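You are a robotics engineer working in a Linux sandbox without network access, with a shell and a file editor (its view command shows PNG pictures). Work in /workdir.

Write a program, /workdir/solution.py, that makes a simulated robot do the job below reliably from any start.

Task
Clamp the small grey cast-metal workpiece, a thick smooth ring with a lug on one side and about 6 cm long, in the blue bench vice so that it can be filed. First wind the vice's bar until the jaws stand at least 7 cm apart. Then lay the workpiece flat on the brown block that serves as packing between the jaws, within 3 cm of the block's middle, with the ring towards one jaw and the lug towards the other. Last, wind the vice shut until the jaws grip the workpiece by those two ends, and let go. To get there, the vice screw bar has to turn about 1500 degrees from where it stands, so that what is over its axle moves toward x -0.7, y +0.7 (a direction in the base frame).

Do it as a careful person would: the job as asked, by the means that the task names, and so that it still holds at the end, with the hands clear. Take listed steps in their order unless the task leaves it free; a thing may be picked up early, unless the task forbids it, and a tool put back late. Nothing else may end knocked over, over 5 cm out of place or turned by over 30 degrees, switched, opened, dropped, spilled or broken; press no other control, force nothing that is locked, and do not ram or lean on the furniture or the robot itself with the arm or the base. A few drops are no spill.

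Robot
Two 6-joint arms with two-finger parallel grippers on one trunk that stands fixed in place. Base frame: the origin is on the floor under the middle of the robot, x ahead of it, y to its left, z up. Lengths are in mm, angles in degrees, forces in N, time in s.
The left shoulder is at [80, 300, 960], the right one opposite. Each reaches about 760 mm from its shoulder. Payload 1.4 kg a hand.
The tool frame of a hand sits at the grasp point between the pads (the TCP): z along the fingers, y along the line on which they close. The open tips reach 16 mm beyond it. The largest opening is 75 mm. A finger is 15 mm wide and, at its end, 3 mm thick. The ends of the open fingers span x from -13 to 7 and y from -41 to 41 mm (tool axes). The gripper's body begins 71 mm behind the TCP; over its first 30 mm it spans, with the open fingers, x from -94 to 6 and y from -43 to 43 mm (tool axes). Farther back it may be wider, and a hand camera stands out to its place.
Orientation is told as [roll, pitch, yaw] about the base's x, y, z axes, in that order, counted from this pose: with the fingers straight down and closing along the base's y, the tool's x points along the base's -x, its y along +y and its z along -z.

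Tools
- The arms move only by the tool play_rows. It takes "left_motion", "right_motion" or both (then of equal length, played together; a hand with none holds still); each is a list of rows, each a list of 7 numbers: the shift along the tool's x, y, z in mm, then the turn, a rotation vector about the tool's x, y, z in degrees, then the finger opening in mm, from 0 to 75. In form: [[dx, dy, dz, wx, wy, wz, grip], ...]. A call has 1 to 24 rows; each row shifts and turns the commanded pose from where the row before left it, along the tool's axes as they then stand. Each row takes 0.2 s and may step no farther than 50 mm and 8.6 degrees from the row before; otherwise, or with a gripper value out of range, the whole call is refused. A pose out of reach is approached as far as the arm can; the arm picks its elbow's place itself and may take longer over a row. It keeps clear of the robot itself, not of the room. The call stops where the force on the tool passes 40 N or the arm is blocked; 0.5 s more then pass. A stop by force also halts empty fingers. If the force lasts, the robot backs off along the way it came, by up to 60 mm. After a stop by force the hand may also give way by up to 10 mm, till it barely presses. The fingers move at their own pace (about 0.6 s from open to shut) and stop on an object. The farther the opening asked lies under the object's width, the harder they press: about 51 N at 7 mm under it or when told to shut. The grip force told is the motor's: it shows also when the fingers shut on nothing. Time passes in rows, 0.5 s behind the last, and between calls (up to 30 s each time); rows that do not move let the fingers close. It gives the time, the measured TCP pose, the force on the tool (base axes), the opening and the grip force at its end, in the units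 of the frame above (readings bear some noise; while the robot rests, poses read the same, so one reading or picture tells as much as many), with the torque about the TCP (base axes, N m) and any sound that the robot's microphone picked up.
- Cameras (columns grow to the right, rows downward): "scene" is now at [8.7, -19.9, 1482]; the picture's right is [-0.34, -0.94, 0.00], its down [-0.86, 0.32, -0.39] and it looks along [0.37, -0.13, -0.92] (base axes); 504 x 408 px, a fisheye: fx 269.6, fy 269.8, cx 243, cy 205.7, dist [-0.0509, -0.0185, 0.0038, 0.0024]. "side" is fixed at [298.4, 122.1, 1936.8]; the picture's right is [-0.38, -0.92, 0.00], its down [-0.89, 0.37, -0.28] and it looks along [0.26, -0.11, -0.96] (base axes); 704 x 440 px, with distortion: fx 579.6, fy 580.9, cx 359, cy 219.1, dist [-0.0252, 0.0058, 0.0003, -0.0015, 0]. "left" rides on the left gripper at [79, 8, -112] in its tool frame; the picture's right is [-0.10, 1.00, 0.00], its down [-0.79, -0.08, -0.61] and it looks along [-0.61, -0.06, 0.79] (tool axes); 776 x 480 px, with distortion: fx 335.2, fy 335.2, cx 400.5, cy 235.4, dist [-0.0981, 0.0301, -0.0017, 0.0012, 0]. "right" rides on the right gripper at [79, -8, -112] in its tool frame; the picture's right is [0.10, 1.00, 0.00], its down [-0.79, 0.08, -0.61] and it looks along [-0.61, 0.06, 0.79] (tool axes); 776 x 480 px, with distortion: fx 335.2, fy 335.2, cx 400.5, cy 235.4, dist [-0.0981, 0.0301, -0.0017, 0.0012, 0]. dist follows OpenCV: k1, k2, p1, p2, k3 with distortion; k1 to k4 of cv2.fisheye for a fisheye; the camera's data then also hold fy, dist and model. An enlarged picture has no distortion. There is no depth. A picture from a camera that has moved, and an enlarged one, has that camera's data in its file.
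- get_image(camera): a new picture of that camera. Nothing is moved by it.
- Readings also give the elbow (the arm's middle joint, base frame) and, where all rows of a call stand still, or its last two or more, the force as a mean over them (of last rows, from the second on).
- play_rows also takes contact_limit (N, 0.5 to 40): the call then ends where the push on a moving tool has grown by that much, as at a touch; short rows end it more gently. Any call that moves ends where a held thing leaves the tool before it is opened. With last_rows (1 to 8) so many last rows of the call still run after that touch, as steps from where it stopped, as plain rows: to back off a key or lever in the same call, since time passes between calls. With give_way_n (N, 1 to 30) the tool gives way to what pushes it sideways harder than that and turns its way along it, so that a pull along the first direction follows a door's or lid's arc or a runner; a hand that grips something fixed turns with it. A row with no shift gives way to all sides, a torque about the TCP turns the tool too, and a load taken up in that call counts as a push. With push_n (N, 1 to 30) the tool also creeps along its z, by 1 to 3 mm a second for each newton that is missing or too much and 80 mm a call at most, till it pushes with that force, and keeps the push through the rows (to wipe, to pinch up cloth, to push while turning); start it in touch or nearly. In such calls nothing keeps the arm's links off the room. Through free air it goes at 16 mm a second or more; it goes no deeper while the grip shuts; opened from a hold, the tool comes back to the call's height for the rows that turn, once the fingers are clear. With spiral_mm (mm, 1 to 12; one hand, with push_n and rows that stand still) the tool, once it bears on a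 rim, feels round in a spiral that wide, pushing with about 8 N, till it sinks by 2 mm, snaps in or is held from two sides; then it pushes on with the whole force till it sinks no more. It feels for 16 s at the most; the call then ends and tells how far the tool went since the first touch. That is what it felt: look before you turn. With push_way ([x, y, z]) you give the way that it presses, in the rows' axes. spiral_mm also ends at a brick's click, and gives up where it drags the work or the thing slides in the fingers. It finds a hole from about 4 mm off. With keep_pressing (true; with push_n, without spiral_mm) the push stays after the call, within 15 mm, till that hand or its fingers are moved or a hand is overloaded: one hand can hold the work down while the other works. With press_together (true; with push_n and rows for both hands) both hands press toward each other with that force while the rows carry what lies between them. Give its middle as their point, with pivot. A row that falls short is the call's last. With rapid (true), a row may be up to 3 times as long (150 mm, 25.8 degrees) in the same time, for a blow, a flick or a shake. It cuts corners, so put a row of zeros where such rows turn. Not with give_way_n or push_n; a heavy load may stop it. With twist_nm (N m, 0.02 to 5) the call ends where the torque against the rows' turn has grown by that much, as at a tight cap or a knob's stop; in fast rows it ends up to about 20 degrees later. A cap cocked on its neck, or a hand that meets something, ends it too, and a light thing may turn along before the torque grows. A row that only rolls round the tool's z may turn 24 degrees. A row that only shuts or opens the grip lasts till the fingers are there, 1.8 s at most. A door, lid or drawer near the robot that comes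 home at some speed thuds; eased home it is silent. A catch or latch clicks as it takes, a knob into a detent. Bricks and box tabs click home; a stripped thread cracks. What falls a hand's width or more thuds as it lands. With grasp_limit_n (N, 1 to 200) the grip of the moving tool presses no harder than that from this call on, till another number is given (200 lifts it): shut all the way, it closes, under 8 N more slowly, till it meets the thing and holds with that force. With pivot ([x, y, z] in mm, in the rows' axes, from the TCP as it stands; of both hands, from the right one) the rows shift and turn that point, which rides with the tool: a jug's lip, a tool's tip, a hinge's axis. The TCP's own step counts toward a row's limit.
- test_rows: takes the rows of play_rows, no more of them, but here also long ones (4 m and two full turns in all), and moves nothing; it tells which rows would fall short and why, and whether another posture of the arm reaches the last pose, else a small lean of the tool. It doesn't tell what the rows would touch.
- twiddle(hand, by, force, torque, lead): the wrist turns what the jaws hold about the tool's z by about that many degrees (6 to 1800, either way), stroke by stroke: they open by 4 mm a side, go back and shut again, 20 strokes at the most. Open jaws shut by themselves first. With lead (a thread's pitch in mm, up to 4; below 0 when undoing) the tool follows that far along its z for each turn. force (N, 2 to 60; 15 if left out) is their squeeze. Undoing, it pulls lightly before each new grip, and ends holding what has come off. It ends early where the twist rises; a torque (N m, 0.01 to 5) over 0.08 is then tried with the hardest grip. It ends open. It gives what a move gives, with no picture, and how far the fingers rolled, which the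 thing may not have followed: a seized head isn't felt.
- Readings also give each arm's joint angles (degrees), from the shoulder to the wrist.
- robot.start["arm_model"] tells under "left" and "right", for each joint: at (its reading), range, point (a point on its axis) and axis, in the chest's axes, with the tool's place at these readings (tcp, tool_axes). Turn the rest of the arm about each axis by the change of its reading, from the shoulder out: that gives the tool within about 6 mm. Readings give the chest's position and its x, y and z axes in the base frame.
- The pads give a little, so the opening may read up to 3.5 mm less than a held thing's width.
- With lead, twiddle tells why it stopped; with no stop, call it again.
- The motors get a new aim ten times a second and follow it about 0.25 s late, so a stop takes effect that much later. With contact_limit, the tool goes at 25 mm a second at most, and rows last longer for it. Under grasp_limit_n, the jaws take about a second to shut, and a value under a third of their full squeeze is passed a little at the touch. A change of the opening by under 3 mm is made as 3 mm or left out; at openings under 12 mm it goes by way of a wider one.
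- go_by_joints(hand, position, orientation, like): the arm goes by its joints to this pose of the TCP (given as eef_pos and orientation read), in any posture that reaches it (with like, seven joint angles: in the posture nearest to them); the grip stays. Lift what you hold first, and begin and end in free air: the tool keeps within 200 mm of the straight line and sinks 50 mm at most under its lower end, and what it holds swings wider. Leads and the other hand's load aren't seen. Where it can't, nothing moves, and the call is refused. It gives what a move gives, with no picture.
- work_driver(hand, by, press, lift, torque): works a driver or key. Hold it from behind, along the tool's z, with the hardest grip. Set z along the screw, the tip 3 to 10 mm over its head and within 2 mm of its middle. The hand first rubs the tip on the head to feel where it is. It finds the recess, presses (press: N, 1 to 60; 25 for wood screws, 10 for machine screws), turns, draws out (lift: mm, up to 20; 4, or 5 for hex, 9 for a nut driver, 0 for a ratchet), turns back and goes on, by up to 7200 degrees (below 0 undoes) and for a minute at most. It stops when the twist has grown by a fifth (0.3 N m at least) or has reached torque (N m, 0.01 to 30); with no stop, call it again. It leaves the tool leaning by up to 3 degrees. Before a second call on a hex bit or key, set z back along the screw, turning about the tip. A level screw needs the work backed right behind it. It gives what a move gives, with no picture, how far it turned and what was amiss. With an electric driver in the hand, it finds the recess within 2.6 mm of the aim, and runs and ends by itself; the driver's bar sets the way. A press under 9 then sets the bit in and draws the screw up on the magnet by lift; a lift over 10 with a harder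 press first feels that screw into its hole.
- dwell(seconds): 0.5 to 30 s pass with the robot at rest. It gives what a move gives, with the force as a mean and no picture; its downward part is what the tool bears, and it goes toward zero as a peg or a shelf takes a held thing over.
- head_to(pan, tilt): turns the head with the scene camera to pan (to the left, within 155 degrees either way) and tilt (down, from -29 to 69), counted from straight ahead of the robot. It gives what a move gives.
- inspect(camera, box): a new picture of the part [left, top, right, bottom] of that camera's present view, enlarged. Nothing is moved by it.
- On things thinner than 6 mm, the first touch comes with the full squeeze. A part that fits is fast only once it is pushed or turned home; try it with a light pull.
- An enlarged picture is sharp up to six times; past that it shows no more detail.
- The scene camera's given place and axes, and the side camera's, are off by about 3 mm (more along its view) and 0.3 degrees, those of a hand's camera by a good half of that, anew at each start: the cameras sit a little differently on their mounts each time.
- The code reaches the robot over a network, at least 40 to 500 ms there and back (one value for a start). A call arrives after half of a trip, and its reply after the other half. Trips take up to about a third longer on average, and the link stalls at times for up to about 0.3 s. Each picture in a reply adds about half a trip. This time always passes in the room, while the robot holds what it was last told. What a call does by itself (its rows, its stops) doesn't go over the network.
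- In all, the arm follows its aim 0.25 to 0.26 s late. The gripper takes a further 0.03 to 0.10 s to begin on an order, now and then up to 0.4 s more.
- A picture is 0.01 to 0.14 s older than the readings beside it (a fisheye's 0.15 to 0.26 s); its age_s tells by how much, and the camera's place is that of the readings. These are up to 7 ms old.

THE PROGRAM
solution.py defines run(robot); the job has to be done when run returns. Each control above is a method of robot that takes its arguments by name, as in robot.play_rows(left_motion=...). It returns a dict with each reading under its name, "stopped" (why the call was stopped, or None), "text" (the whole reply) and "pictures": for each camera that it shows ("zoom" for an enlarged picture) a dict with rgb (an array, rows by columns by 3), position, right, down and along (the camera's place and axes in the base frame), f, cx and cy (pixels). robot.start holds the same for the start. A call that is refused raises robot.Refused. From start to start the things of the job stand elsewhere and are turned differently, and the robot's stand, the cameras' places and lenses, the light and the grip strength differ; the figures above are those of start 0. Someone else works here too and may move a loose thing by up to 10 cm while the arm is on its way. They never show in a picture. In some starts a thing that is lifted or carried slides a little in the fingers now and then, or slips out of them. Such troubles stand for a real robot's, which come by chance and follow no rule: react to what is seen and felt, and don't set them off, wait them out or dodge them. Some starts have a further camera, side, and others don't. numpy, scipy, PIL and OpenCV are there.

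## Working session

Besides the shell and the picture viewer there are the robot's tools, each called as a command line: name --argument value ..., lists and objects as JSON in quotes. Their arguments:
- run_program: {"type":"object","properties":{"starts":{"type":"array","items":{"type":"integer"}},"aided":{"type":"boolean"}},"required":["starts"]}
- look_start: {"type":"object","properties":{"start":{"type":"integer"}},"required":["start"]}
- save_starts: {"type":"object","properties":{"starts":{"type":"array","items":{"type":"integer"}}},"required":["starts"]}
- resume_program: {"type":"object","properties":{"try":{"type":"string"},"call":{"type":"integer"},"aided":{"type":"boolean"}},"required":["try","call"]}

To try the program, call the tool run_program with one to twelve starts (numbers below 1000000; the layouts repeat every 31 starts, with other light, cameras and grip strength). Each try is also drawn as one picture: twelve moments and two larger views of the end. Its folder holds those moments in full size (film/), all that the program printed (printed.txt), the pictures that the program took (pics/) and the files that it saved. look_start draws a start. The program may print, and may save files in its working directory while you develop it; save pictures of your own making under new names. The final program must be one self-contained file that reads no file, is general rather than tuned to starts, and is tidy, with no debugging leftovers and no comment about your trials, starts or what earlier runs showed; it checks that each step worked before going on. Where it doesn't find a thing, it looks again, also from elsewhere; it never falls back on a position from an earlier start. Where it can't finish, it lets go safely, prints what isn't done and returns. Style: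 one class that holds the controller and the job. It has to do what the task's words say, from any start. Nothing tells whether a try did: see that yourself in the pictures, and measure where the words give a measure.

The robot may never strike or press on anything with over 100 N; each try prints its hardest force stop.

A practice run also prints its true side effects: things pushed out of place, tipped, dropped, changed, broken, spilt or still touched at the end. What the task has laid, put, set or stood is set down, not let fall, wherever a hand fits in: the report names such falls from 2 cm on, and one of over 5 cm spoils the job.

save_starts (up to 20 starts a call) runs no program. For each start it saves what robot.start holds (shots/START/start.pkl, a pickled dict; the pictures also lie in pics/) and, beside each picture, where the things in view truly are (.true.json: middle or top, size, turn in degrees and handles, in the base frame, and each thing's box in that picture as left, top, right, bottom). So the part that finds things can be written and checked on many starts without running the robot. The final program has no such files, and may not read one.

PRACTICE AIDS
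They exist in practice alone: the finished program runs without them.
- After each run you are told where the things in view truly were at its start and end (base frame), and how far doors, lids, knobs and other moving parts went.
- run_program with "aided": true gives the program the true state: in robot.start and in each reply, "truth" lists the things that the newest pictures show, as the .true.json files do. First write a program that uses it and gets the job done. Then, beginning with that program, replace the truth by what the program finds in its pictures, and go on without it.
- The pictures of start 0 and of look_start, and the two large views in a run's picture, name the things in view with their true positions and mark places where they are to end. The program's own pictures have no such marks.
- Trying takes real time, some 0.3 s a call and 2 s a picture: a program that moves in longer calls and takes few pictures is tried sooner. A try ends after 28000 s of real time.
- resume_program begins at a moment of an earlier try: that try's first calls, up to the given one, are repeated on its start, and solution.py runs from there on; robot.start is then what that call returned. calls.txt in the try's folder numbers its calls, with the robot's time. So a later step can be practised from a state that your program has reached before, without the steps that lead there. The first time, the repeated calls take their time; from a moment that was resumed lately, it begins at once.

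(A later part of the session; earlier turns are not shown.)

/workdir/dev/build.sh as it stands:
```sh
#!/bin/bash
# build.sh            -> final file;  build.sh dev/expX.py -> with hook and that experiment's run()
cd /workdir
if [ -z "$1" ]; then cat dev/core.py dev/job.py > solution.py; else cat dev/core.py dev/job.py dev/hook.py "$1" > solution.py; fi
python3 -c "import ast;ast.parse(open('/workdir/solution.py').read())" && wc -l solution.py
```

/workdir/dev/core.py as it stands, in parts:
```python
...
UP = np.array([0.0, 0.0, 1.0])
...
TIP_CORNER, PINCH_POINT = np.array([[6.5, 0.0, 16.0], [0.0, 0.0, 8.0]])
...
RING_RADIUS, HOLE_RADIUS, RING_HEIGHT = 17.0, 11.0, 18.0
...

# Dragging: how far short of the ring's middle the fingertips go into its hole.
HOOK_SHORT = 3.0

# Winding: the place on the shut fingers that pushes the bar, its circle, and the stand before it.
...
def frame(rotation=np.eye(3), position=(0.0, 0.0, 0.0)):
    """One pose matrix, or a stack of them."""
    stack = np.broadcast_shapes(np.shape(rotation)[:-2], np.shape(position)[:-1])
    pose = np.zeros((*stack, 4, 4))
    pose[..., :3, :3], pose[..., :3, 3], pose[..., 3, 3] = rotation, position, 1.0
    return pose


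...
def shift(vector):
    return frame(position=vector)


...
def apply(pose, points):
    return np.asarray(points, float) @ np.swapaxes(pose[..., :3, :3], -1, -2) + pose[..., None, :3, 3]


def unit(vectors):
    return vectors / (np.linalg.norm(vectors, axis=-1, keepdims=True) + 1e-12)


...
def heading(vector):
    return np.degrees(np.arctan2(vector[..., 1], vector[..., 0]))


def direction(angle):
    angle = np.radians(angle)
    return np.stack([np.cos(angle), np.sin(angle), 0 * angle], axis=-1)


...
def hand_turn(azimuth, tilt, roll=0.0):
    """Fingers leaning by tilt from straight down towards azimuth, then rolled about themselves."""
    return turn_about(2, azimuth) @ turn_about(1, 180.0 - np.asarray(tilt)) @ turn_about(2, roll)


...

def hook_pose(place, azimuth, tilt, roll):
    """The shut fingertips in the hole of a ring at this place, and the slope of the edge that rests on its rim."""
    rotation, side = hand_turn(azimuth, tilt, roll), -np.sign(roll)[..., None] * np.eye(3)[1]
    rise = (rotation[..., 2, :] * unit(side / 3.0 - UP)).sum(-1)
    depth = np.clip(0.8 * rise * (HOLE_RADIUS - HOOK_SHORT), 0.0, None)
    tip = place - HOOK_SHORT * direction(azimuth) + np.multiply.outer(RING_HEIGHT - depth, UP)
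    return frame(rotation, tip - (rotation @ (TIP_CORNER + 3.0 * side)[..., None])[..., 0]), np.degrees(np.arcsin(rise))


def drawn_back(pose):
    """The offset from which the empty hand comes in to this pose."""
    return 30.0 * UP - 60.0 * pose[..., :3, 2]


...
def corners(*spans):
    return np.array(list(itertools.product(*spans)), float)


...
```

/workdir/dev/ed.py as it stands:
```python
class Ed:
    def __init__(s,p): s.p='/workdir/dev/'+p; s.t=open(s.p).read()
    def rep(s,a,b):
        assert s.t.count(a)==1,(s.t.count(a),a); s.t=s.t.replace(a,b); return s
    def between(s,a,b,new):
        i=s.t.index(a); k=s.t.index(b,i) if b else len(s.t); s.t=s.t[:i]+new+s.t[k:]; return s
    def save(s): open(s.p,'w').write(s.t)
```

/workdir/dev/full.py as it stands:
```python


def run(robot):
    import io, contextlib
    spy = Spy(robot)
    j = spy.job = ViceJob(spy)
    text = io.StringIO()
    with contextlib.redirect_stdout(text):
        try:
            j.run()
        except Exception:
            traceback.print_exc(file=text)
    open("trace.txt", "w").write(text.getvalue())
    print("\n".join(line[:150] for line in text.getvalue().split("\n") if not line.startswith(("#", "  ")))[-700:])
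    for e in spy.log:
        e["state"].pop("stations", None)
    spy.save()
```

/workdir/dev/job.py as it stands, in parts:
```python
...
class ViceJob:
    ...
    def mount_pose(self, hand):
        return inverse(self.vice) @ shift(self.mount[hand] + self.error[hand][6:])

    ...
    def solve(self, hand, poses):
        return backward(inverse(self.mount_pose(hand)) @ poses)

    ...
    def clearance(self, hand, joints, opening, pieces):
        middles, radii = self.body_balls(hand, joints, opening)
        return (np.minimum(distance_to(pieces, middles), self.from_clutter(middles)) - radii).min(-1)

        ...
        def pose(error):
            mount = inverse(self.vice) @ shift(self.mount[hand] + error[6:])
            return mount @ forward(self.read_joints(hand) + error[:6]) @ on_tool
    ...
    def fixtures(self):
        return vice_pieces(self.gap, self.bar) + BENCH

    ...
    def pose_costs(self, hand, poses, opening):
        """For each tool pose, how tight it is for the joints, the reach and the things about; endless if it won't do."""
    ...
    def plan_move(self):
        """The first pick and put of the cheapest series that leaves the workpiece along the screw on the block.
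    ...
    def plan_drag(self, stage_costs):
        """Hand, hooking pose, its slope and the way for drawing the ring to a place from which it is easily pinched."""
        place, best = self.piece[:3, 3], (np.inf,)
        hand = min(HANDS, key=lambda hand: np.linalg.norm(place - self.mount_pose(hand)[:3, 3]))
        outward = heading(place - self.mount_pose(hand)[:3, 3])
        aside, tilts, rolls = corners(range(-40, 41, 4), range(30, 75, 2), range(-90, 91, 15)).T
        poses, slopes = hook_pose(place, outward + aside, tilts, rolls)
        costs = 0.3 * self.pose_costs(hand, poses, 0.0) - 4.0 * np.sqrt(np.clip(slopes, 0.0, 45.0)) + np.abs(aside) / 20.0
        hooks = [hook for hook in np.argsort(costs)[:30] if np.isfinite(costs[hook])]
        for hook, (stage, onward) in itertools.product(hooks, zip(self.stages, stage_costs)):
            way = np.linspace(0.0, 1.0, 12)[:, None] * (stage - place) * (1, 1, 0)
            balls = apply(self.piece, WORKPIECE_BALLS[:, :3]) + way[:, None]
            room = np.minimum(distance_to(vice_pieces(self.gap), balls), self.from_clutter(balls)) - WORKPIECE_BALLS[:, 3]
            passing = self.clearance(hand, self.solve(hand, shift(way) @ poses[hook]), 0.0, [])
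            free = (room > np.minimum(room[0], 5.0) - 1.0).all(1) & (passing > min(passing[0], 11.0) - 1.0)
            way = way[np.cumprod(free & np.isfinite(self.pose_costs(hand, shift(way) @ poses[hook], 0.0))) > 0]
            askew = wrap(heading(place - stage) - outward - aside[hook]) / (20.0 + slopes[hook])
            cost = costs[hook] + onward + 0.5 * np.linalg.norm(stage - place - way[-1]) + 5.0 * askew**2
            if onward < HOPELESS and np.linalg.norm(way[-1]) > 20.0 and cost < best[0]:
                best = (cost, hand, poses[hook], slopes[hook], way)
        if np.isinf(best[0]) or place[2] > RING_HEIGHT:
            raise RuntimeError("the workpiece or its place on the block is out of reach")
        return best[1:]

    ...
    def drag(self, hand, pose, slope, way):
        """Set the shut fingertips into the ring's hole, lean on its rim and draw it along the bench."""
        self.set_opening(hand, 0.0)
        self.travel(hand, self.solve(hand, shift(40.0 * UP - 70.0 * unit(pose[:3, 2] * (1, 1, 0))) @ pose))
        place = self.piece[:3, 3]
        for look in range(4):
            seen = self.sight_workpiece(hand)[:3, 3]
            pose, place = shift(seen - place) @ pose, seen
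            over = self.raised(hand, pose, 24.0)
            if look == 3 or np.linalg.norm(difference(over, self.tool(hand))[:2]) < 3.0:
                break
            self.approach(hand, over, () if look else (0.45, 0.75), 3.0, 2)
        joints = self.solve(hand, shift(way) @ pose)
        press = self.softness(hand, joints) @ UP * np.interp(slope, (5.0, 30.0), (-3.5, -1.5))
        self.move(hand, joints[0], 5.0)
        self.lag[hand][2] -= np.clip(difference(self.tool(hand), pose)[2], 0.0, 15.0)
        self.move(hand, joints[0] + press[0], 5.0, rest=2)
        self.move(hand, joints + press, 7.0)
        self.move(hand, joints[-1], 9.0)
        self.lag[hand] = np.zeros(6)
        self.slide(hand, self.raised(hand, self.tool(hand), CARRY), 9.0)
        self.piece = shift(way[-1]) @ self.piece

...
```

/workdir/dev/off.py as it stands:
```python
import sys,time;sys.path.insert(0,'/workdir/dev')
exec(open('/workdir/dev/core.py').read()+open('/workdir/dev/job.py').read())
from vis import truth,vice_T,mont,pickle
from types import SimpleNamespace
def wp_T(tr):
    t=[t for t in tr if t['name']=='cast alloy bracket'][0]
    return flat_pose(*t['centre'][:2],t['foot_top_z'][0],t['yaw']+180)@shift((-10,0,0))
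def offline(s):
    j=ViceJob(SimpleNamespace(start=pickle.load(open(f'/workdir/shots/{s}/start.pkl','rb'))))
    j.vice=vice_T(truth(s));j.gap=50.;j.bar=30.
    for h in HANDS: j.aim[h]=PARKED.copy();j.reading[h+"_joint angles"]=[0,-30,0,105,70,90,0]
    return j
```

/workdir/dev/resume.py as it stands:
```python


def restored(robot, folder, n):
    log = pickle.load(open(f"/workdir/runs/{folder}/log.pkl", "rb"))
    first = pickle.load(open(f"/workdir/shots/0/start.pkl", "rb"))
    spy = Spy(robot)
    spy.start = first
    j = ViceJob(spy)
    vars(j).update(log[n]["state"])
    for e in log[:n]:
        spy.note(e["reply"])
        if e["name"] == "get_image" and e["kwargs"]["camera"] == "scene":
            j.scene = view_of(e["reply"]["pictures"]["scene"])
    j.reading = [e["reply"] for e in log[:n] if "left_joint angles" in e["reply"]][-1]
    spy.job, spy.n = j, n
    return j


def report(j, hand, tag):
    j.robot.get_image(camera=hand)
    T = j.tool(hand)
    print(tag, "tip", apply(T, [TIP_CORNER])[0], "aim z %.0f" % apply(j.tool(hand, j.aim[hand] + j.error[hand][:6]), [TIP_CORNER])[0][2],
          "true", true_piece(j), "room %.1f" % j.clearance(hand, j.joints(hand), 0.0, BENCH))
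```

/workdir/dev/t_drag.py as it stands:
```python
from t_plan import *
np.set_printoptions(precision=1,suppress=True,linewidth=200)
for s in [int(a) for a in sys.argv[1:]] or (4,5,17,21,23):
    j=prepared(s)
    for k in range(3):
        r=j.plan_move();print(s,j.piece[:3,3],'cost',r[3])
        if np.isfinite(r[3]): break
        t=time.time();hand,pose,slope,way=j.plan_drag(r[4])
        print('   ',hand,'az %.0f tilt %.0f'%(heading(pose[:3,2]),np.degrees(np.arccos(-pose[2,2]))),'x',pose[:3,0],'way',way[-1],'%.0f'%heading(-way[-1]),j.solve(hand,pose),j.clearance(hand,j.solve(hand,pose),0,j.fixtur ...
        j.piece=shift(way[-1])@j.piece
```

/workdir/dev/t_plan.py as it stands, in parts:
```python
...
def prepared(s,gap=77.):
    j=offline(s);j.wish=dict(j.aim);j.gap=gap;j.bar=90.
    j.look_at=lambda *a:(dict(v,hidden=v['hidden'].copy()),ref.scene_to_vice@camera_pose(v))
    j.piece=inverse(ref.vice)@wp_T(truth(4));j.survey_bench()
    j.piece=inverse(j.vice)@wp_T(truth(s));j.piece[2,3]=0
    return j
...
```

```bash
cd /workdir/dev; export OMP_NUM_THREADS=1; cp job.py /tmp/job_022.py; cp core.py /tmp/core_022.py; cat > t_flat.py <<'E'
from t_plan import *
np.set_printoptions(precision=1,suppress=True,linewidth=200)
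for s in (4,5):
    j=prepared(s);place=j.piece[:3,3];hand='left'
    outward=heading(place-j.mount_pose(hand)[:3,3]);print(s,place,'outward',outward)
    for roll in (-90,90):
      for lat,fw in ((0,-3),(12,-3),(12,0),(12,3),(12,6)):
        aside,tilts=corners(range(-40,41,2),range(56,78,1)).T
        R=hand_turn(outward+aside,tilts,roll);side=-np.sign(roll)*np.eye(3)[1]
        tip=place+lat*R[:,:,0]+fw*direction(outward+aside)+RING_HEIGHT*UP
        P=frame(R,tip-R@(TIP_CORNER+3*side))
        c=j.pose_costs(hand,P,0.);ok=np.isfinite(c)
        if ok.any():
            b=c.argmin();print('  roll',roll,lat,fw,'n',ok.sum(),'tilts',tilts[ok].min(),tilts[ok].max(),'aside',aside[ok].min(),aside[ok].max(),'best',aside[b],tilts[b],c[b].round(1),j.solve(hand,P[b]),j.clearance(hand,j.solve(hand,P[b]),0,j.fixtures()).round(1))
        else: print('  roll',roll,lat,fw,'none')
E
python t_flat.py; python t_drag.py 4 5
```

```text
4 [215.7 163.4   0. ] outward -15.337392765864927
  roll -90 0 -3 n 31 tilts 68.0 71.0 aside 4.0 26.0 best 16.0 69.0 7.8 [-15.2  81.2  26.8   3.7 -14.8 -95.8] 6.0
  roll -90 12 -3 n 14 tilts 70.0 71.0 aside 4.0 20.0 best 12.0 70.0 10.1 [-15.2  82.9  24.5   3.  -11.1 -94.1] 4.6
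  roll -90 12 0 none
  roll -90 12 3 none
  roll -90 12 6 none
  roll 90 0 -3 n 31 tilts 68.0 71.0 aside -26.0 -4.0 best -16.0 69.0 7.8 [-15.4  81.2  26.8   3.7  14.8  95.8] 6.0
  roll 90 12 -3 n 14 tilts 70.0 71.0 aside -20.0 -4.0 best -12.0 70.0 10.1 [-15.5  82.9  24.5   3.   11.1  94.1] 4.6
  roll 90 12 0 none
  roll 90 12 3 none
  roll 90 12 6 none
5 [175.7 208.8   0. ] outward -11.919178169404605
  roll -90 0 -3 none
  roll -90 12 -3 n 5 tilts 70.0 71.0 aside 16.0 20.0 best 18.0 70.0 10.4 [-13.5  83.   24.    4.1 -18.4 -96.9] 4.6
  roll -90 12 0 n 2 tilts 71.0 71.0 aside 14.0 16.0 best 16.0 71.0 13.2 [-12.9  84.1  22.9   2.8 -16.  -95.7] 3.3
  roll -90 12 3 none
  roll -90 12 6 none
  roll 90 0 -3 n 40 tilts 68.0 71.0 aside -28.0 -4.0 best -16.0 69.0 7.0 [-12.   80.2  29.    2.6  14.8  95.8] 6.0
  roll 90 12 -3 n 20 tilts 69.0 71.0 aside -20.0 -2.0 best -12.0 69.0 9.1 [-12.1  83.1  23.1   5.2  11.   94.3] 6.0
  roll 90 12 0 n 5 tilts 71.0 71.0 aside -16.0 -8.0 best -12.0 71.0 12.6 [-12.1  83.4  24.3   1.6  11.2  93.9] 3.3
  roll 90 12 3 none
  roll 90 12 6 none
4 [215.7 163.4   0. ] cost inf
    left az -23 tilt 72 x [ 0.3  0.9 -0.2] way [-157.7   32.6    0. ] -12 [-17.6  83.3  22.9   1.9   5.5  76.8] 5.217245578765869 1.8s
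4 [ 58. 196.   0.] cost 27.375956939519128
5 [175.7 208.8   0. ] cost inf
    left az 12 tilt 72 x [ 0.1 -1.  -0.2] way [-25.   -9.6   0. ] 21 [-14.4  83.2  22.6   4.2 -25.1 -83.7] 5.217245578765869 1.6s
5 [150.7 199.2   0. ] cost inf
    left az -1 tilt 64 x [-0.2 -0.9 -0.4] way [-124.7    0.8    0. ] -0 [-12.1  78.5  23.   14.9 -10.  -64.9] 16.016144329171905 2.5s
5 [ 26. 200.   0.] cost 41.412626875059175
```

```bash
cd /workdir/dev; export OMP_NUM_THREADS=1; python - <<'E'
from ed import Ed
c=Ed('core.py')
c.between('def hook_pose(','def drawn_back(','''def drag_pose(place, azimuth, tilt, roll, beyond):
    """The shut fingertips on a ring at this place, so far beyond its middle; and the slope of their lowest edge."""
    rotation, side = hand_turn(azimuth, tilt, roll), -np.sign(roll)[..., None] * np.eye(3)[1]
    rise = (rotation[..., 2, :] * unit(side / 3.0 - UP)).sum(-1)
    flat = (np.abs(roll) == 90.0)[..., None]
    tip = place + RING_HEIGHT * UP + beyond[..., None] * direction(azimuth)
    tip -= np.where(flat, 3.0 * rotation[..., 0], np.multiply.outer(0.8 * rise * (HOLE_RADIUS + beyond), UP))
    return frame(rotation, tip - (rotation @ (TIP_CORNER + 3.0 * side)[..., None])[..., 0]), np.degrees(np.arcsin(rise))


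''')
c.rep('''# Dragging: how far short of the ring's middle the fingertips go into its hole.
HOOK_SHORT = 3.0
''','''# Dragging: fingertips at least this steep hook the ring's hole; at longer reach a finger lies flat on its top.
HOOK_SLOPE, HOOK_PRESS, FLAT_PRESS = 22.0, 1.5, 3.5
''')
c.save()
j=Ed('job.py')
j.between('''        aside, tilts, rolls = corners(range(-40, 41, 4), range(30, 75, 2)''','''        for hook, (stage, onward) in''','''        aside, tilts, rolls, beyond = np.vstack([corners(range(-40, 41, 4), range(30, 70, 2), range(-75, 76, 15), (-3,)),
                                                 corners(range(-40, 41, 4), range(62, 73), (-90, 90), range(-4, 9, 2))]).T
        poses, slopes = drag_pose(place, outward + aside, tilts, rolls, beyond)
        hooked = np.where(slopes > HOOK_SLOPE, -4.0 * np.sqrt(np.clip(slopes, 0.0, 45.0)), np.inf)
        costs = np.where(np.abs(rolls) == 90, -8.0 - beyond, hooked) + np.abs(aside) / 20.0
        costs += 0.3 * self.pose_costs(hand, poses, 0.0)
        hooks = [hook for side in (rolls > 0, rolls <= 0) for hook in np.argsort(np.where(side, costs, np.inf))[:18]
                 if side[hook] and np.isfinite(costs[hook])]
''')
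j.rep('np.interp(slope, (5.0, 30.0), (-3.5, -1.5))','(-HOOK_PRESS if slope > HOOK_SLOPE else -FLAT_PRESS)')
j.save()
E
cat > t_drag.py <<'E'
from t_plan import *
np.set_printoptions(precision=1,suppress=True,linewidth=200)
for s in [int(a) for a in sys.argv[1:]] or (4,5,16,17,20,21,23,25):
    j=prepared(s)
    for k in range(3):
        r=j.plan_move();print(s,j.piece[:3,3],'cost',r[3])
        if np.isfinite(r[3]): break
        t=time.time();hand,pose,slope,way=j.plan_drag(r[4])
        print('   ',hand,'az %.0f tilt %.0f slope %.0f beyond %.1f'%(heading(pose[:3,2]),np.degrees(np.arccos(-pose[2,2])),slope,(apply(pose,[TIP_CORNER])[0]-j.piece[:3,3])@direction(heading(pose[:3,2]))),'x',pose[:3,0],'way',way[-1],'%.0f'%heading(-way[-1]),j.solve(hand,pose),'%.1f'%j.clearance(hand,j.solve(hand,pose),0,j.fixtures()),'%.1fs'%(time.time()-t))
        j.piece=shift(way[-1])@j.piece
E
python t_drag.py
```

```text
4 [215.7 163.4   0. ] cost inf
    left az -23 tilt 70 slope 2 beyond -1.0 x [ 0.4  0.9 -0. ] way [-157.7   32.6    0. ] -12 [-18.1  82.9  24.6   2.6   4.9  91.8] 4.6 3.0s
4 [ 58. 196.   0.] cost 27.375956939519128
5 [175.7 208.8   0. ] cost inf
    left az -28 tilt 71 slope 1 beyond 5.0 x [ 0.5  0.9 -0. ] way [-22.8  -4.    0. ] 10 [-12.4  83.6  24.    2.1  14.6  95.2] 3.3 1.5s
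5 [152.9 204.8   0. ] cost inf
    left az -17 tilt 66 slope 6 beyond 9.2 x [ 0.3  1.  -0. ] way [-54.9 -32.8   0. ] 31 [-16.6  79.3  28.1   6.6  -0.1  90. ] 9.2 3.5s
5 [ 98. 172.   0.] cost 58.93267573219581
16 [118.2 233.    0. ] cost inf
    left az -8 tilt 54 slope 36 beyond -3.0 x [-0.6  0.1 -0.8] way [-60.2 -57.    0. ] 43 [-22.4  70.7  26.9  29.3 -11.7  -8.6] 17.2 3.5s
16 [ 58. 176.   0.] cost 48.3298411902757
17 [192.6 127.2   0. ] cost inf
    left az -52 tilt 58 slope 32 beyond -3.0 x [-0.3  0.4 -0.8] way [-26.9  16.    0. ] -31 [-7.3 68.  35.3 18.8  0.   0. ] 6.9 3.2s
17 [165.7 143.2   0. ] cost 60.646278980145745
20 [ 41.2 130.1   0. ] cost inf
    right az 0 tilt 48 slope 42 beyond -3.0 x [-0.7 -0.  -0.7] way [-19.2  73.9   0. ] -75 [28.7 55.2 52.4 28.2 20.8 20. ] 10.9 3.4s
20 [ 22. 204.   0.] cost 24.2575561980412
21 [171.9 218.8   0. ] cost inf
    left az -13 tilt 52 slope 38 beyond -3.0 x [-0.6  0.1 -0.8] way [-95.9  -8.8   0. ] 5 [-17.8  67.6  31.7  28.7  -3.8  -3. ] 7.4 4.1s
21 [ 76. 210.   0.] cost 39.519650612848324
23 [ 98.9 102.8   0. ] cost inf
    left az -31 tilt 50 slope 40 beyond -3.0 x [-0.6  0.3 -0.8] way [-52.9  91.2   0. ] -60 [-16.5  63.7  38.   29.2  10.9   9.3] 16.2 3.5s
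23 [ 46. 194.   0.] cost 23.641701250348103
25 [142.9 218.1   0. ] cost 44.8469058328354
```

```bash
cd /workdir; dev/build.sh dev/full.py
```

```text
1658 solution.py
```

run_program --starts '[98,36,67,129,160,35,66,128]' --aided true

```text
start 98: the program ran to its end; ended at 438 s after 254 calls; force stops 0; side effects: none; picture: runs/024_start98/film.png
truly, at the start (base frame, mm): vice screw bar middle [525.0, -70.0, 914.0], turned to 3000.0 degrees (shut 0.0, open 200.0); cast alloy bracket middle [818.0, 130.0, 877.0], turned 62.0 degrees; sanding block middle [622.0, -70.0, 945.0], turned -90.0 degrees; front wheel axle middle [680.0, 259.0, 878.0], turned 0.0 degrees; vice jaw middle [600.0, -70.0, 938.0], slid to 50.0 (shut 0.0, open 80.0); axle nut middle [680.0, 167.0, 878.0], turned 0.0 degrees; greasy drive sprocket middle [740.0, 260.0, 873.0], turned -90.0 degrees
truly, at the end (base frame, mm): vice screw bar middle [516.0, -70.0, 914.0], turned to 3532.5 degrees (shut 0.0, open 200.0); cast alloy bracket middle [619.0, -58.0, 969.0], turned 0.0 degrees; sanding block middle [613.0, -70.0, 945.0], turned -90.0 degrees
truly, parts that move: vice screw bar turns from 0 (shut) to 200 (open) degrees: 3000 at the start, 3000 to 4482.9 on the way, 3532.5 at the end; vice jaw slides from 0 (shut) to 80 (open) mm: 50 at the start, 50 to 74.7 on the way, 58.9 at the end; kitchen scale tare button slides from 0 (shut) to 2 (open) mm: -0 at the start, -0 to -0 on the way, -0 at the end; bench grinder switch turns from -7 (shut) to 7 (open) degrees: -7 at the start, -7 to -7 on the way, -7 at the end; bench grinder wheels turns from 0 (shut) to 180 (open) degrees: 0 at the start, 0 to 0 on the way, 0 at the end
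The workpiece is clamped in the vice.

start 36: the program ran to its end; ended at 522 s after 289 calls; force stops 0; side effects: none; picture: runs/024_start36/film.png
truly, at the start (base frame, mm): vice screw bar middle [525.0, -70.0, 914.0], turned to 3000.0 degrees (shut 0.0, open 200.0); cast alloy bracket middle [818.0, 130.0, 877.0], turned 62.0 degrees; sanding block middle [622.0, -70.0, 945.0], turned -90.0 degrees; front wheel axle middle [680.0, 259.0, 878.0], turned 0.0 degrees; vice jaw middle [600.0, -70.0, 938.0], slid to 50.0 (shut 0.0, open 80.0); axle nut middle [680.0, 167.0, 878.0], turned 0.0 degrees; greasy drive sprocket middle [740.0, 260.0, 873.0], turned -90.0 degrees
truly, at the end (base frame, mm): vice screw bar middle [516.0, -70.0, 914.0], turned to 3532.6 degrees (shut 0.0, open 200.0); cast alloy bracket middle [619.0, -61.0, 969.0], turned 0.0 degrees; sanding block middle [613.0, -70.0, 945.0], turned -90.0 degrees
truly, parts that move: vice screw bar turns from 0 (shut) to 200 (open) degrees: 3000 at the start, 3000 to 4485.8 on the way, 3532.6 at the end; vice jaw slides from 0 (shut) to 80 (open) mm: 50 at the start, 50 to 74.8 on the way, 58.9 at the end; kitchen scale tare button slides from 0 (shut) to 2 (open) mm: -0 at the start, -0 to -0 on the way, -0 at the end; bench grinder switch turns from -7 (shut) to 7 (open) degrees: -7 at the start, -7 to -7 on the way, -7 at the end; bench grinder wheels turns from 0 (shut) to 180 (open) degrees: 0 at the start, 0 to 0 on the way, 0 at the end
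The workpiece is clamped in the vice.

start 67: the program ran to its end; ended at 722 s after 366 calls; force stops 0; side effects: none; picture: runs/024_start67/film.png
truly, at the start (base frame, mm): vice screw bar middle [525.0, -70.0, 914.0], turned to 3000.0 degrees (shut 0.0, open 200.0); cast alloy bracket middle [818.0, 130.0, 877.0], turned 62.0 degrees; sanding block middle [622.0, -70.0, 945.0], turned -90.0 degrees; front wheel axle middle [680.0, 259.0, 878.0], turned 0.0 degrees; axle nut middle [680.0, 167.0, 878.0], turned 0.0 degrees; vice jaw middle [600.0, -70.0, 938.0], slid to 50.0 (shut 0.0, open 80.0); greasy drive sprocket middle [740.0, 260.0, 873.0], turned -90.0 degrees
truly, at the end (base frame, mm): vice screw bar middle [516.0, -70.0, 914.0], turned to 3532.6 degrees (shut 0.0, open 200.0); cast alloy bracket middle [619.0, -55.0, 969.0], turned 0.0 degrees; sanding block middle [613.0, -70.0, 945.0], turned -90.0 degrees
truly, parts that move: vice screw bar turns from 0 (shut) to 200 (open) degrees: 3000 at the start, 3000 to 4483.2 on the way, 3532.6 at the end; vice jaw slides from 0 (shut) to 80 (open) mm: 50 at the start, 50 to 74.7 on the way, 58.9 at the end; kitchen scale tare button slides from 0 (shut) to 2 (open) mm: -0 at the start, -0 to -0 on the way, -0 at the end; bench grinder switch turns from -7 (shut) to 7 (open) degrees: -7 at the start, -7 to -7 on the way, -7 at the end; bench grinder wheels turns from 0 (shut) to 180 (open) degrees: 0 at the start, 0 to 0 on the way, 0 at the end
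The workpiece is clamped in the vice.

start 129: the program ran to its end; ended at 809 s after 368 calls; force stops 0; side effects: none; picture: runs/024_start129/film.png
truly, at the start (base frame, mm): vice screw bar middle [525.0, -70.0, 914.0], turned to 3000.0 degrees (shut 0.0, open 200.0); cast alloy bracket middle [818.0, 130.0, 877.0], turned 62.0 degrees; sanding block middle [622.0, -70.0, 945.0], turned -90.0 degrees; front wheel axle middle [680.0, 259.0, 878.0], turned 0.0 degrees; vice jaw middle [600.0, -70.0, 938.0], slid to 50.0 (shut 0.0, open 80.0); axle nut middle [680.0, 167.0, 878.0], turned 0.0 degrees; greasy drive sprocket middle [740.0, 260.0, 873.0], turned -90.0 degrees
truly, at the end (base frame, mm): vice screw bar middle [516.0, -70.0, 914.0], turned to 3532.8 degrees (shut 0.0, open 200.0); cast alloy bracket middle [619.0, -57.0, 969.0], turned 0.0 degrees; sanding block middle [613.0, -70.0, 945.0], turned -90.0 degrees
truly, parts that move: vice screw bar turns from 0 (shut) to 200 (open) degrees: 3000 at the start, 3000 to 4485.6 on the way, 3532.8 at the end; vice jaw slides from 0 (shut) to 80 (open) mm: 50 at the start, 50 to 74.8 on the way, 58.9 at the end; kitchen scale tare button slides from 0 (shut) to 2 (open) mm: -0 at the start, -0 to -0 on the way, -0 at the end; bench grinder switch turns from -7 (shut) to 7 (open) degrees: -7 at the start, -7 to -7 on the way, -7 at the end; bench grinder wheels turns from 0 (shut) to 180 (open) degrees: 0 at the start, 0 to 0 on the way, 0 at the end
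The workpiece is clamped in the vice.

start 160: the program ran to its end; ended at 359 s after 192 calls; force stops 0; side effects: none; picture: runs/024_start160/film.png
truly, at the start (base frame, mm): vice screw bar middle [525.0, -70.0, 914.0], turned to 3000.0 degrees (shut 0.0, open 200.0); cast alloy bracket middle [818.0, 130.0, 877.0], turned 62.0 degrees; sanding block middle [622.0, -70.0, 945.0], turned -90.0 degrees; front wheel axle middle [680.0, 259.0, 878.0], turned 0.0 degrees; vice jaw middle [600.0, -70.0, 938.0], slid to 50.0 (shut 0.0, open 80.0); axle nut middle [680.0, 167.0, 878.0], turned 0.0 degrees; greasy drive sprocket middle [740.0, 260.0, 873.0], turned -90.0 degrees
truly, at the end (base frame, mm): vice screw bar middle [500.0, -70.0, 914.0], turned to 4484.3 degrees (shut 0.0, open 200.0); cast alloy bracket middle [797.0, 130.0, 877.0], turned 58.0 degrees; sanding block middle [597.0, -70.0, 945.0], turned -90.0 degrees; vice jaw middle [575.0, -70.0, 938.0], slid to 74.7 (shut 0.0, open 80.0)
truly, parts that move: vice screw bar turns from 0 (shut) to 200 (open) degrees: 3000 at the start, 3000 to 4484.3 on the way, 4484.3 at the end; vice jaw slides from 0 (shut) to 80 (open) mm: 50 at the start, 50 to 74.7 on the way, 74.7 at the end; kitchen scale tare button slides from 0 (shut) to 2 (open) mm: -0 at the start, -0 to -0 on the way, -0 at the end; bench grinder switch turns from -7 (shut) to 7 (open) degrees: -7 at the start, -7 to -7 on the way, -7 at the end; bench grinder wheels turns from 0 (shut) to 180 (open) degrees: 0 at the start, 0 to 0 on the way, 0 at the end
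Trouble while laying the workpiece on the block: the workpiece or its place on the block is out of reach
Trouble while laying the workpiece on the block: the workpiece or its place on the block is out of reach
Trouble while laying the workpiece on the block: the workpiece or its place on the block is out of reach
Trouble while laying the workpiece on the block: the workpiece or its place on the block is out of reach
Trouble while laying the workpiece on the block: the workpiece or its place on the block is out of reach
Trouble while laying the workpiece on the block: the workpiece or its place on the block is out of reach
Not done: laying the workpiece on the block, and what comes after it.

start 35: the program ran to its end; ended at 239 s after 147 calls; force stops 0; side effects: none; picture: runs/024_start35/film.png
truly, at the start (base frame, mm): vice screw bar middle [475.0, -70.0, 914.0], turned to 3000.0 degrees (shut 0.0, open 200.0); cast alloy bracket middle [806.0, 86.0, 877.0], turned 48.0 degrees; sanding block middle [572.0, -70.0, 945.0], turned -90.0 degrees; front wheel axle middle [630.0, 259.0, 878.0], turned 0.0 degrees; axle nut middle [630.0, 167.0, 878.0], turned 0.0 degrees; vice jaw middle [550.0, -70.0, 938.0], slid to 50.0 (shut 0.0, open 80.0); greasy drive sprocket middle [690.0, 260.0, 873.0], turned -90.0 degrees
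truly, at the end (base frame, mm): vice screw bar middle [466.0, -70.0, 914.0], turned to 3532.5 degrees (shut 0.0, open 200.0); cast alloy bracket middle [569.0, -63.0, 969.0], turned 0.0 degrees; sanding block middle [563.0, -70.0, 945.0], turned -90.0 degrees; front wheel axle middle [630.0, 259.0, 878.0], turned 0.0 degrees; axle nut middle [630.0, 167.0, 878.0], turned 0.0 degrees; vice jaw middle [541.0, -70.0, 938.0], slid to 58.9 (shut 0.0, open 80.0)
truly, parts that move: vice screw bar turns from 0 (shut) to 200 (open) degrees: 3000 at the start, 3000 to 4484.7 on the way, 3532.5 at the end; vice jaw slides from 0 (shut) to 80 (open) mm: 50 at the start, 50 to 74.7 on the way, 58.9 at the end; kitchen scale tare button slides from 0 (shut) to 2 (open) mm: -0 at the start, -0 to -0 on the way, -0 at the end; bench grinder switch turns from -7 (shut) to 7 (open) degrees: -7 at the start, -7 to -7 on the way, -7 at the end; bench grinder wheels turns from 0 (shut) to 180 (open) degrees: 0 at the start, 0 to 0 on the way, 0 at the end
The workpiece is clamped in the vice.

start 66: the program ran to its end; ended at 277 s after 156 calls; force stops 0; side effects: none; picture: runs/024_start66/film.png
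truly, at the start (base frame, mm): vice screw bar middle [475.0, -70.0, 914.0], turned to 3000.0 degrees (shut 0.0, open 200.0); cast alloy bracket middle [806.0, 86.0, 877.0], turned 48.0 degrees; sanding block middle [572.0, -70.0, 945.0], turned -90.0 degrees; front wheel axle middle [630.0, 259.0, 878.0], turned 0.0 degrees; axle nut middle [630.0, 167.0, 878.0], turned 0.0 degrees; vice jaw middle [550.0, -70.0, 938.0], slid to 50.0 (shut 0.0, open 80.0); greasy drive sprocket middle [690.0, 260.0, 873.0], turned -90.0 degrees
truly, at the end (base frame, mm): vice screw bar middle [466.0, -70.0, 914.0], turned to 3532.5 degrees (shut 0.0, open 200.0); cast alloy bracket middle [569.0, -57.0, 969.0], turned 0.0 degrees; sanding block middle [565.0, -71.0, 945.0], turned -91.0 degrees; front wheel axle middle [630.0, 259.0, 878.0], turned 0.0 degrees; axle nut middle [630.0, 167.0, 878.0], turned 0.0 degrees; vice jaw middle [541.0, -70.0, 938.0], slid to 58.9 (shut 0.0, open 80.0)
truly, parts that move: vice screw bar turns from 0 (shut) to 200 (open) degrees: 3000 at the start, 3000 to 4482 on the way, 3532.5 at the end; vice jaw slides from 0 (shut) to 80 (open) mm: 50 at the start, 50 to 74.7 on the way, 58.9 at the end; kitchen scale tare button slides from 0 (shut) to 2 (open) mm: -0 at the start, -0 to -0 on the way, -0 at the end; bench grinder switch turns from -7 (shut) to 7 (open) degrees: -7 at the start, -7 to -7 on the way, -7 at the end; bench grinder wheels turns from 0 (shut) to 180 (open) degrees: 0 at the start, 0 to 0 on the way, 0 at the end
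The workpiece is clamped in the vice.

start 128: the program ran to its end; ended at 223 s after 144 calls; force stops 0; side effects: none; picture: runs/024_start128/film.png
truly, at the start (base frame, mm): vice screw bar middle [475.0, -70.0, 914.0], turned to 3000.0 degrees (shut 0.0, open 200.0); cast alloy bracket middle [806.0, 86.0, 877.0], turned 48.0 degrees; sanding block middle [572.0, -70.0, 945.0], turned -90.0 degrees; front wheel axle middle [630.0, 259.0, 878.0], turned 0.0 degrees; axle nut middle [630.0, 167.0, 878.0], turned 0.0 degrees; vice jaw middle [550.0, -70.0, 938.0], slid to 50.0 (shut 0.0, open 80.0); greasy drive sprocket middle [690.0, 260.0, 873.0], turned -90.0 degrees
truly, at the end (base frame, mm): vice screw bar middle [466.0, -70.0, 914.0], turned to 3532.5 degrees (shut 0.0, open 200.0); cast alloy bracket middle [569.0, -76.0, 969.0], turned 0.0 degrees; sanding block middle [563.0, -70.0, 945.0], turned -91.0 degrees; front wheel axle middle [630.0, 259.0, 878.0], turned 0.0 degrees; axle nut middle [630.0, 167.0, 878.0], turned 0.0 degrees; vice jaw middle [541.0, -70.0, 938.0], slid to 58.9 (shut 0.0, open 80.0)
truly, parts that move: vice screw bar turns from 0 (shut) to 200 (open) degrees: 3000 at the start, 3000 to 4480.1 on the way, 3532.5 at the end; vice jaw slides from 0 (shut) to 80 (open) mm: 50 at the start, 50 to 74.7 on the way, 58.9 at the end; kitchen scale tare button slides from 0 (shut) to 2 (open) mm: -0 at the start, -0 to -0 on the way, -0 at the end; bench grinder switch turns from -7 (shut) to 7 (open) degrees: -7 at the start, -7 to -7 on the way, -7 at the end; bench grinder wheels turns from 0 (shut) to 180 (open) degrees: 0 at the start, 0 to 0 on the way, 0 at the end
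The workpiece is clamped in the vice.
```

```bash
cd /workdir; for s in 98 36 67 129 160; do echo == $s; grep "drag:\|Trouble\|put_down" runs/024_start$s/trace.txt | uniq -c | cut -c1-190 | sed 's/^ *//' | head -32; done
```

```text
== 98
1 #82 t=124 drag: left, 2, [-22.3, -7.5, -0. ], [ 154.4, 201.8, 0. , -118.2, 0. ], true, [ 172. , 208.8, 0. , -118. , 18. , 0. ]
1 #98 t=155 drag: left, 1, [-23. , -3.5, -0. ], [ 151.6, 205.6, 0. , -119. , 0. ], true, [ 172. , 207.8, 0. , -118. , 18. , 0. ]
1 #114 t=186 drag: left, 3, [-22.9, -3.3, -0. ], [ 151.1, 205.1, 0. , -118.7, 0. ], true, [ 170. , 207.8, 0. , -118. , 18. , 0. ]
1 #130 t=218 drag: left, 2, [-22.6, -3.3, -0. ], [ 149.7, 204.9, 0. , -118.8, 0. ], true, [ 161.9, 205.3, 0. , -124. , 18. , 0. ]
1 #146 t=251 drag: left, 2, [-66.1, -35.7, -0. ], [ 98. , 170. , 0. , -125.1, 0. ], true, [ 153.4, 202.9, 0. , -128. , 18. , 0. ]
1 #162 t=284 drag: left, 5, [-58. , -30.7, -0. ], [ 98., 172., 0., -129., 0.], true, [ 118.6, 188.8, 0. , -129. , 18. , 0. ]
1 #180 t=314 put_down: [ 74. , 179.5, 0. , -170.1, 0. ], true, [ 75.3, 178.7, 0. , -176. , 18. , 0. ]
1 #198 t=346 put_down: [ -27.8, 13.8, 92. , -179.8, 0. ], true, [-29.7, 13. , 92. , 180. , 18. , 0. ]
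== 36
1 #64 t=108 drag: left, 1, [-22.3, -7.5, -0. ], [ 154.2, 201.8, 0. , -118.5, 0. ], true, [ 172.9, 208.8, 0. , -118. , 18. , 0. ]
1 #85 t=144 drag: left, 1, [-22.8, -4.2, -0. ], [ 152.8, 205.1, 0. , -118.7, 0. ], true, [ 171.9, 208.8, 0. , -118. , 18. , 0. ]
1 #101 t=174 drag: left, 2, [-22.3, -4.7, -0. ], [ 151.6, 204.7, 0. , -118.9, 0. ], true, [ 170.9, 208.8, 0. , -118. , 18. , 0. ]
1 #117 t=206 drag: left, 1, [-22.7, -3.2, -0. ], [ 150.3, 206.4, 0. , -119.2, 0. ], true, [ 157.4, 209.6, 0. , -121. , 18. , 0. ]
1 #133 t=238 drag: left, 9, [-17.1, -15.2, -0. ], [ 142.8, 194.4, 0. , -121.7, 0. ], true, [ 157.4, 209.6, 0. , -121. , 18. , 0. ]
1 #148 t=270 drag: left, 4, [-18.2, -11.2, -0. ], [ 141.8, 198.2, 0. , -122.4, 0. ], true, [ 148.7, 207.4, 0. , -123. , 18. , 0. ]
1 #165 t=303 drag: left, 5, [-58.9, -11.2, -0. ], [ 92. , 196. , 0. , -124.1, 0. ], true, [ 142.8, 207.3, 0. , -124. , 18. , 0. ]
1 #180 t=335 drag: left, 7, [-118.7, -9.9, -0. ], [ 26. , 198. , 0. , -125.4, 0. ], true, [ 136.3, 208. , 0. , -127. , 18. , 0. ]
1 #197 t=369 drag: left, 6, [-112.5, -10.5, -0. ], [ 26. , 198. , 0. , -127.6, 0. ], true, [ 30.7, 208.7, 0. , -130. , 18. , 0. ]
1 #212 t=396 drag: left, 46, [ 0.3, -32.7, -0. ], [ 32. , 176. , 0. , -131.2, 0. ], true, [ 30.7, 187.7, 0. , -130. , 18. , 0. ]
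1 #234 t=431 put_down: [-27.4, 12.1, 92. , 179.7, 0. ], true, [-24.8, 10.3, 92. , 176. , 18. , 0. ]
== 67
1 #81 t=137 drag: left, 1, [-23. , -4.7, -0. ], [ 153.4, 204.5, 0. , -118.3, 0. ], true, [ 173. , 208.8, 0. , -118. , 18. , 0. ]
1 #97 t=172 drag: left, 2, [-23.1, -3.1, -0. ], [ 152.1, 205.8, 0. , -118.6, 0. ], true, [ 175.1, 207.7, 0. , -119. , 18. , 0. ]
1 #113 t=206 drag: left, 1, [-23.4, -2.9, -0. ], [ 153.5, 205.1, 0. , -119.7, 0. ], true, [ 174.1, 207.7, 0. , -119. , 18. , 0. ]
1 #129 t=241 drag: left, 1, [-23.3, -2.9, -0. ], [ 152.9, 205. , 0. , -119.8, 0. ], true, [ 174.1, 207.7, 0. , -119. , 18. , 0. ]
1 #145 t=276 drag: left, 2, [-22.8, -3.8, -0. ], [ 152.9, 204. , 0. , -120.1, 0. ], true, [ 173.1, 206.7, 0. , -119. , 18. , 0. ]
1 #161 t=310 drag: left, 2, [-22.8, -3.7, -0. ], [ 152.8, 203.8, 0. , -120.2, 0. ], true, [ 172.3, 207.7, 0. , -120. , 18. , 0. ]
1 #177 t=343 drag: left, 2, [-22.5, -3.8, -0. ], [ 151.9, 204.1, 0. , -120.4, 0. ], true, [ 172.3, 207.7, 0. , -120. , 18. , 0. ]
1 #192 t=376 drag: left, 2, [-22.4, -3.8, -0. ], [ 151.7, 204.1, 0. , -120.5, 0. ], true, [ 167.4, 207.6, 0. , -121. , 18. , 0. ]
1 #208 t=409 drag: left, 4, [-21. , -3.8, -0. ], [ 148. , 204.2, 0. , -121.4, 0. ], true, [ 164.4, 208.6, 0. , -121. , 18. , 0. ]
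1 #224 t=444 drag: left, 5, [-20.2, -4.2, -0. ], [ 145.9, 205.1, 0. , -121.9, 0. ], true, [ 159.7, 208.4, 0. , -123. , 18. , 0. ]
1 #239 t=476 drag: left, 5, [-17.3, -14.7, -0. ], [ 143.9, 194. , 0. , -124.2, 0. ], true, [ 157.7, 208.4, 0. , -123. , 18. , 0. ]
1 #258 t=513 drag: left, 9, [-18.2, -10.6, -0. ], [ 142. , 197.5, 0. , -124.1, 0. ], true, [ 156.7, 207.4, 0. , -123. , 18. , 0. ]
1 #274 t=546 drag: left, 9, [-17.9, -10.5, -0. ], [ 140.3, 197.2, 0. , -123.4, 0. ], true, [ 154.6, 207.5, 0. , -122. , 18. , 0. ]
1 #289 t=581 drag: left, 5, [-96.4, -57.4, -0. ], [ 60. , 150. , 0. , -122.6, 0. ], true, [ 84.4, 163.1, 0. , -135. , 18. , 0. ]
1 #308 t=619 put_down: [-27.4, 12.6, 92. , 179.8, 0. ], true, [-28.7, 16. , 92. , 180. , 18. , 0. ]
== 129
1 #68 t=135 drag: left, 1, [-23.3, -3.9, -0. ], [ 153. , 205.6, 0. , -118.4, 0. ], true, [ 171.1, 208.7, 0. , -119. , 18. , 0. ]
1 #84 t=171 drag: left, 2, [-22.7, -3.9, -0. ], [ 150. , 205.4, 0. , -119.4, 0. ], true, [ 169.1, 208.7, 0. , -119. , 18. , 0. ]
1 #100 t=209 drag: left, 2, [-22.4, -3.4, -0. ], [ 148.9, 205.5, 0. , -119.7, 0. ], true, [ 165.9, 209.8, 0. , -118. , 18. , 0. ]
1 #116 t=247 drag: left, 4, [-19.2, -10.4, -0. ], [ 149.1, 199.7, 0. , -119.3, 0. ], true, [ 165.1, 208.7, 0. , -119. , 18. , 0. ]
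1 #132 t=285 drag: left, 4, [-20.5, -4.2, -0. ], [ 146.7, 205.1, 0. , -119.8, 0. ], true, [ 157.7, 208.4, 0. , -123. , 18. , 0. ]
1 #147 t=322 drag: left, 4, [-18. , -11.4, -0. ], [ 141.2, 197.1, 0. , -123.8, 0. ], true, [ 153.8, 207.3, 0. , -124. , 18. , 0. ]
1 #162 t=358 drag: left, 9, [-17.4, -11.2, -0. ], [ 138.3, 196.5, 0. , -124.7, 0. ], true, [ 153.8, 207.3, 0. , -124. , 18. , 0. ]
1 #178 t=395 drag: left, 9, [-17.5, -11.2, -0. ], [ 138.5, 196.5, 0. , -124.3, 0. ], true, [ 153.7, 207.4, 0. , -123. , 18. , 0. ]
1 #194 t=432 drag: left, 9, [-17.3, -10.8, -0. ], [ 138. , 196.6, 0. , -123.7, 0. ], true, [ 148.2, 205.7, 0. , -120. , 18. , 0. ]
1 #209 t=469 drag: left, 6, [-117.5, -30.6, -0. ], [ 32. , 176. , 0. , -120.2, 0. ], true, [ 144.9, 205.8, 0. , -118. , 18. , 0. ]
1 #226 t=508 drag: left, 7, [-115.3, -30.7, -0. ], [ 32., 176., 0., -119., 0.], true, [ 144.9, 205.8, 0. , -118. , 18. , 0. ]
1 #243 t=547 drag: left, 8, [-114.5, -30.7, -0. ], [ 32. , 176. , 0. , -119.1, 0. ], true, [ 142.2, 206.7, 0. , -120. , 18. , 0. ]
1 #258 t=583 drag: left, 5, [-117.5, -9.1, -0. ], [ 26. , 198. , 0. , -120.3, 0. ], true, [ 134.8, 207.9, 0. , -117. , 18. , 0. ]
1 #275 t=623 drag: left, 7, [-111. , -10.7, -0. ], [ 26. , 198. , 0. , -117.9, 0. ], true, [ 127.5, 210.1, 0. , -115. , 18. , 0. ]
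1 #293 t=661 drag: left, 26, [-103.3, -12.3, -0. ], [ 26., 198., 0., -116., 0.], true, [ 26.5, 207.1, 0. , -115. , 18. , 0. ]
1 #313 t=702 put_down: [-28.9, 12.5, 92. , 179.7, 0. ], true, [-26.8, 13.8, 92. , 179. , 18. , 0. ]
== 160
1 #64 t=101 drag: left, 1, [-23.1, -4.2, -0. ], [ 153.5, 205.1, 0. , -118.5, 0. ], true, [ 171.8, 208.9, 0. , -117. , 18. , 0. ]
1 #80 t=130 drag: left, 2, [-22.9, -3.5, -0. ], [ 151. , 205.8, 0. , -118.3, 0. ], true, [ 172. , 207.8, 0. , -118. , 18. , 0. ]
1 #96 t=160 drag: left, 1, [-23. , -3.4, -0. ], [ 151.4, 205.3, 0. , -118.9, 0. ], true, [ 172.1, 207.7, 0. , -119. , 18. , 0. ]
1 #112 t=189 drag: left, 2, [-23. , -3.4, -0. ], [ 151.6, 205.1, 0. , -119.3, 0. ], true, [ 169.1, 208.7, 0. , -119. , 18. , 0. ]
1 #128 t=219 drag: left, 2, [-21.7, -3.5, -0. ], [ 149.9, 205.4, 0. , -120.1, 0. ], true, [ 166.1, 208.7, 0. , -119. , 18. , 0. ]
1 #143 t=248 drag: left, 3, [-21.9, -3.2, -0. ], [ 146.7, 206.5, 0. , -119.7, 0. ], true, [ 153.6, 208.5, 0. , -122. , 18. , 0. ]
16 Trouble while laying the workpiece on the block: the workpiece or its place on the block is out of reach
```

```bash
cd /workdir; cat > dev/exp9.py <<'E'

def run(robot):
    folder, first, calls = "022_start97", 93, (94, 95)
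    j = restored(robot, folder, first)
    hand = "left"
    old = pickle.load(open(f"/workdir/runs/{folder}/log.pkl", "rb"))
    for n in calls:
        rows = old[n - 1]["kwargs"]["left_motion"]
        for k in range(0, len(rows), 4 if n == calls[0] else 2):
            j.reading = j.robot.play_rows(left_motion=rows[k:k + (4 if n == calls[0] else 2)])
            report(j, hand, (n, k))
E
cat dev/resume.py dev/exp9.py > /tmp/e.py; dev/build.sh /tmp/e.py; for s in 35 66 128; do grep "drag:\|Trouble" runs/024_start$s/trace.txt | cut -c1-190; done
```

```text
1675 solution.py
#68 t=112 drag: left, 1, [-138.8, -7.4, -0. ], [ 78. , 156. , 0. , -133.1, 0. ], true, [ 85.2, 159.2, 0. , -134. , 18. , 0. ]
#66 t=115 drag: left, 1, [-159. , 32.4, -0. ], [ 58. , 196. , 0. , -133.3, 0. ], true, [ 197.5, 169.6, 0. , -121. , 18. , 0. ]
#81 t=150 drag: left, 4, [-143.5, 28.3, -0. ], [ 56. , 198. , 0. , -121.3, 0. ], true, [ 77.8, 191.9, 0. , -117. , 18. , 0. ]
#67 t=106 drag: left, 1, [-161. , 30.5, -0. ], [ 56. , 194. , 0. , -133.2, 0. ], true, [ 63.2, 192.3, 0. , -133. , 18. , 0. ]
```

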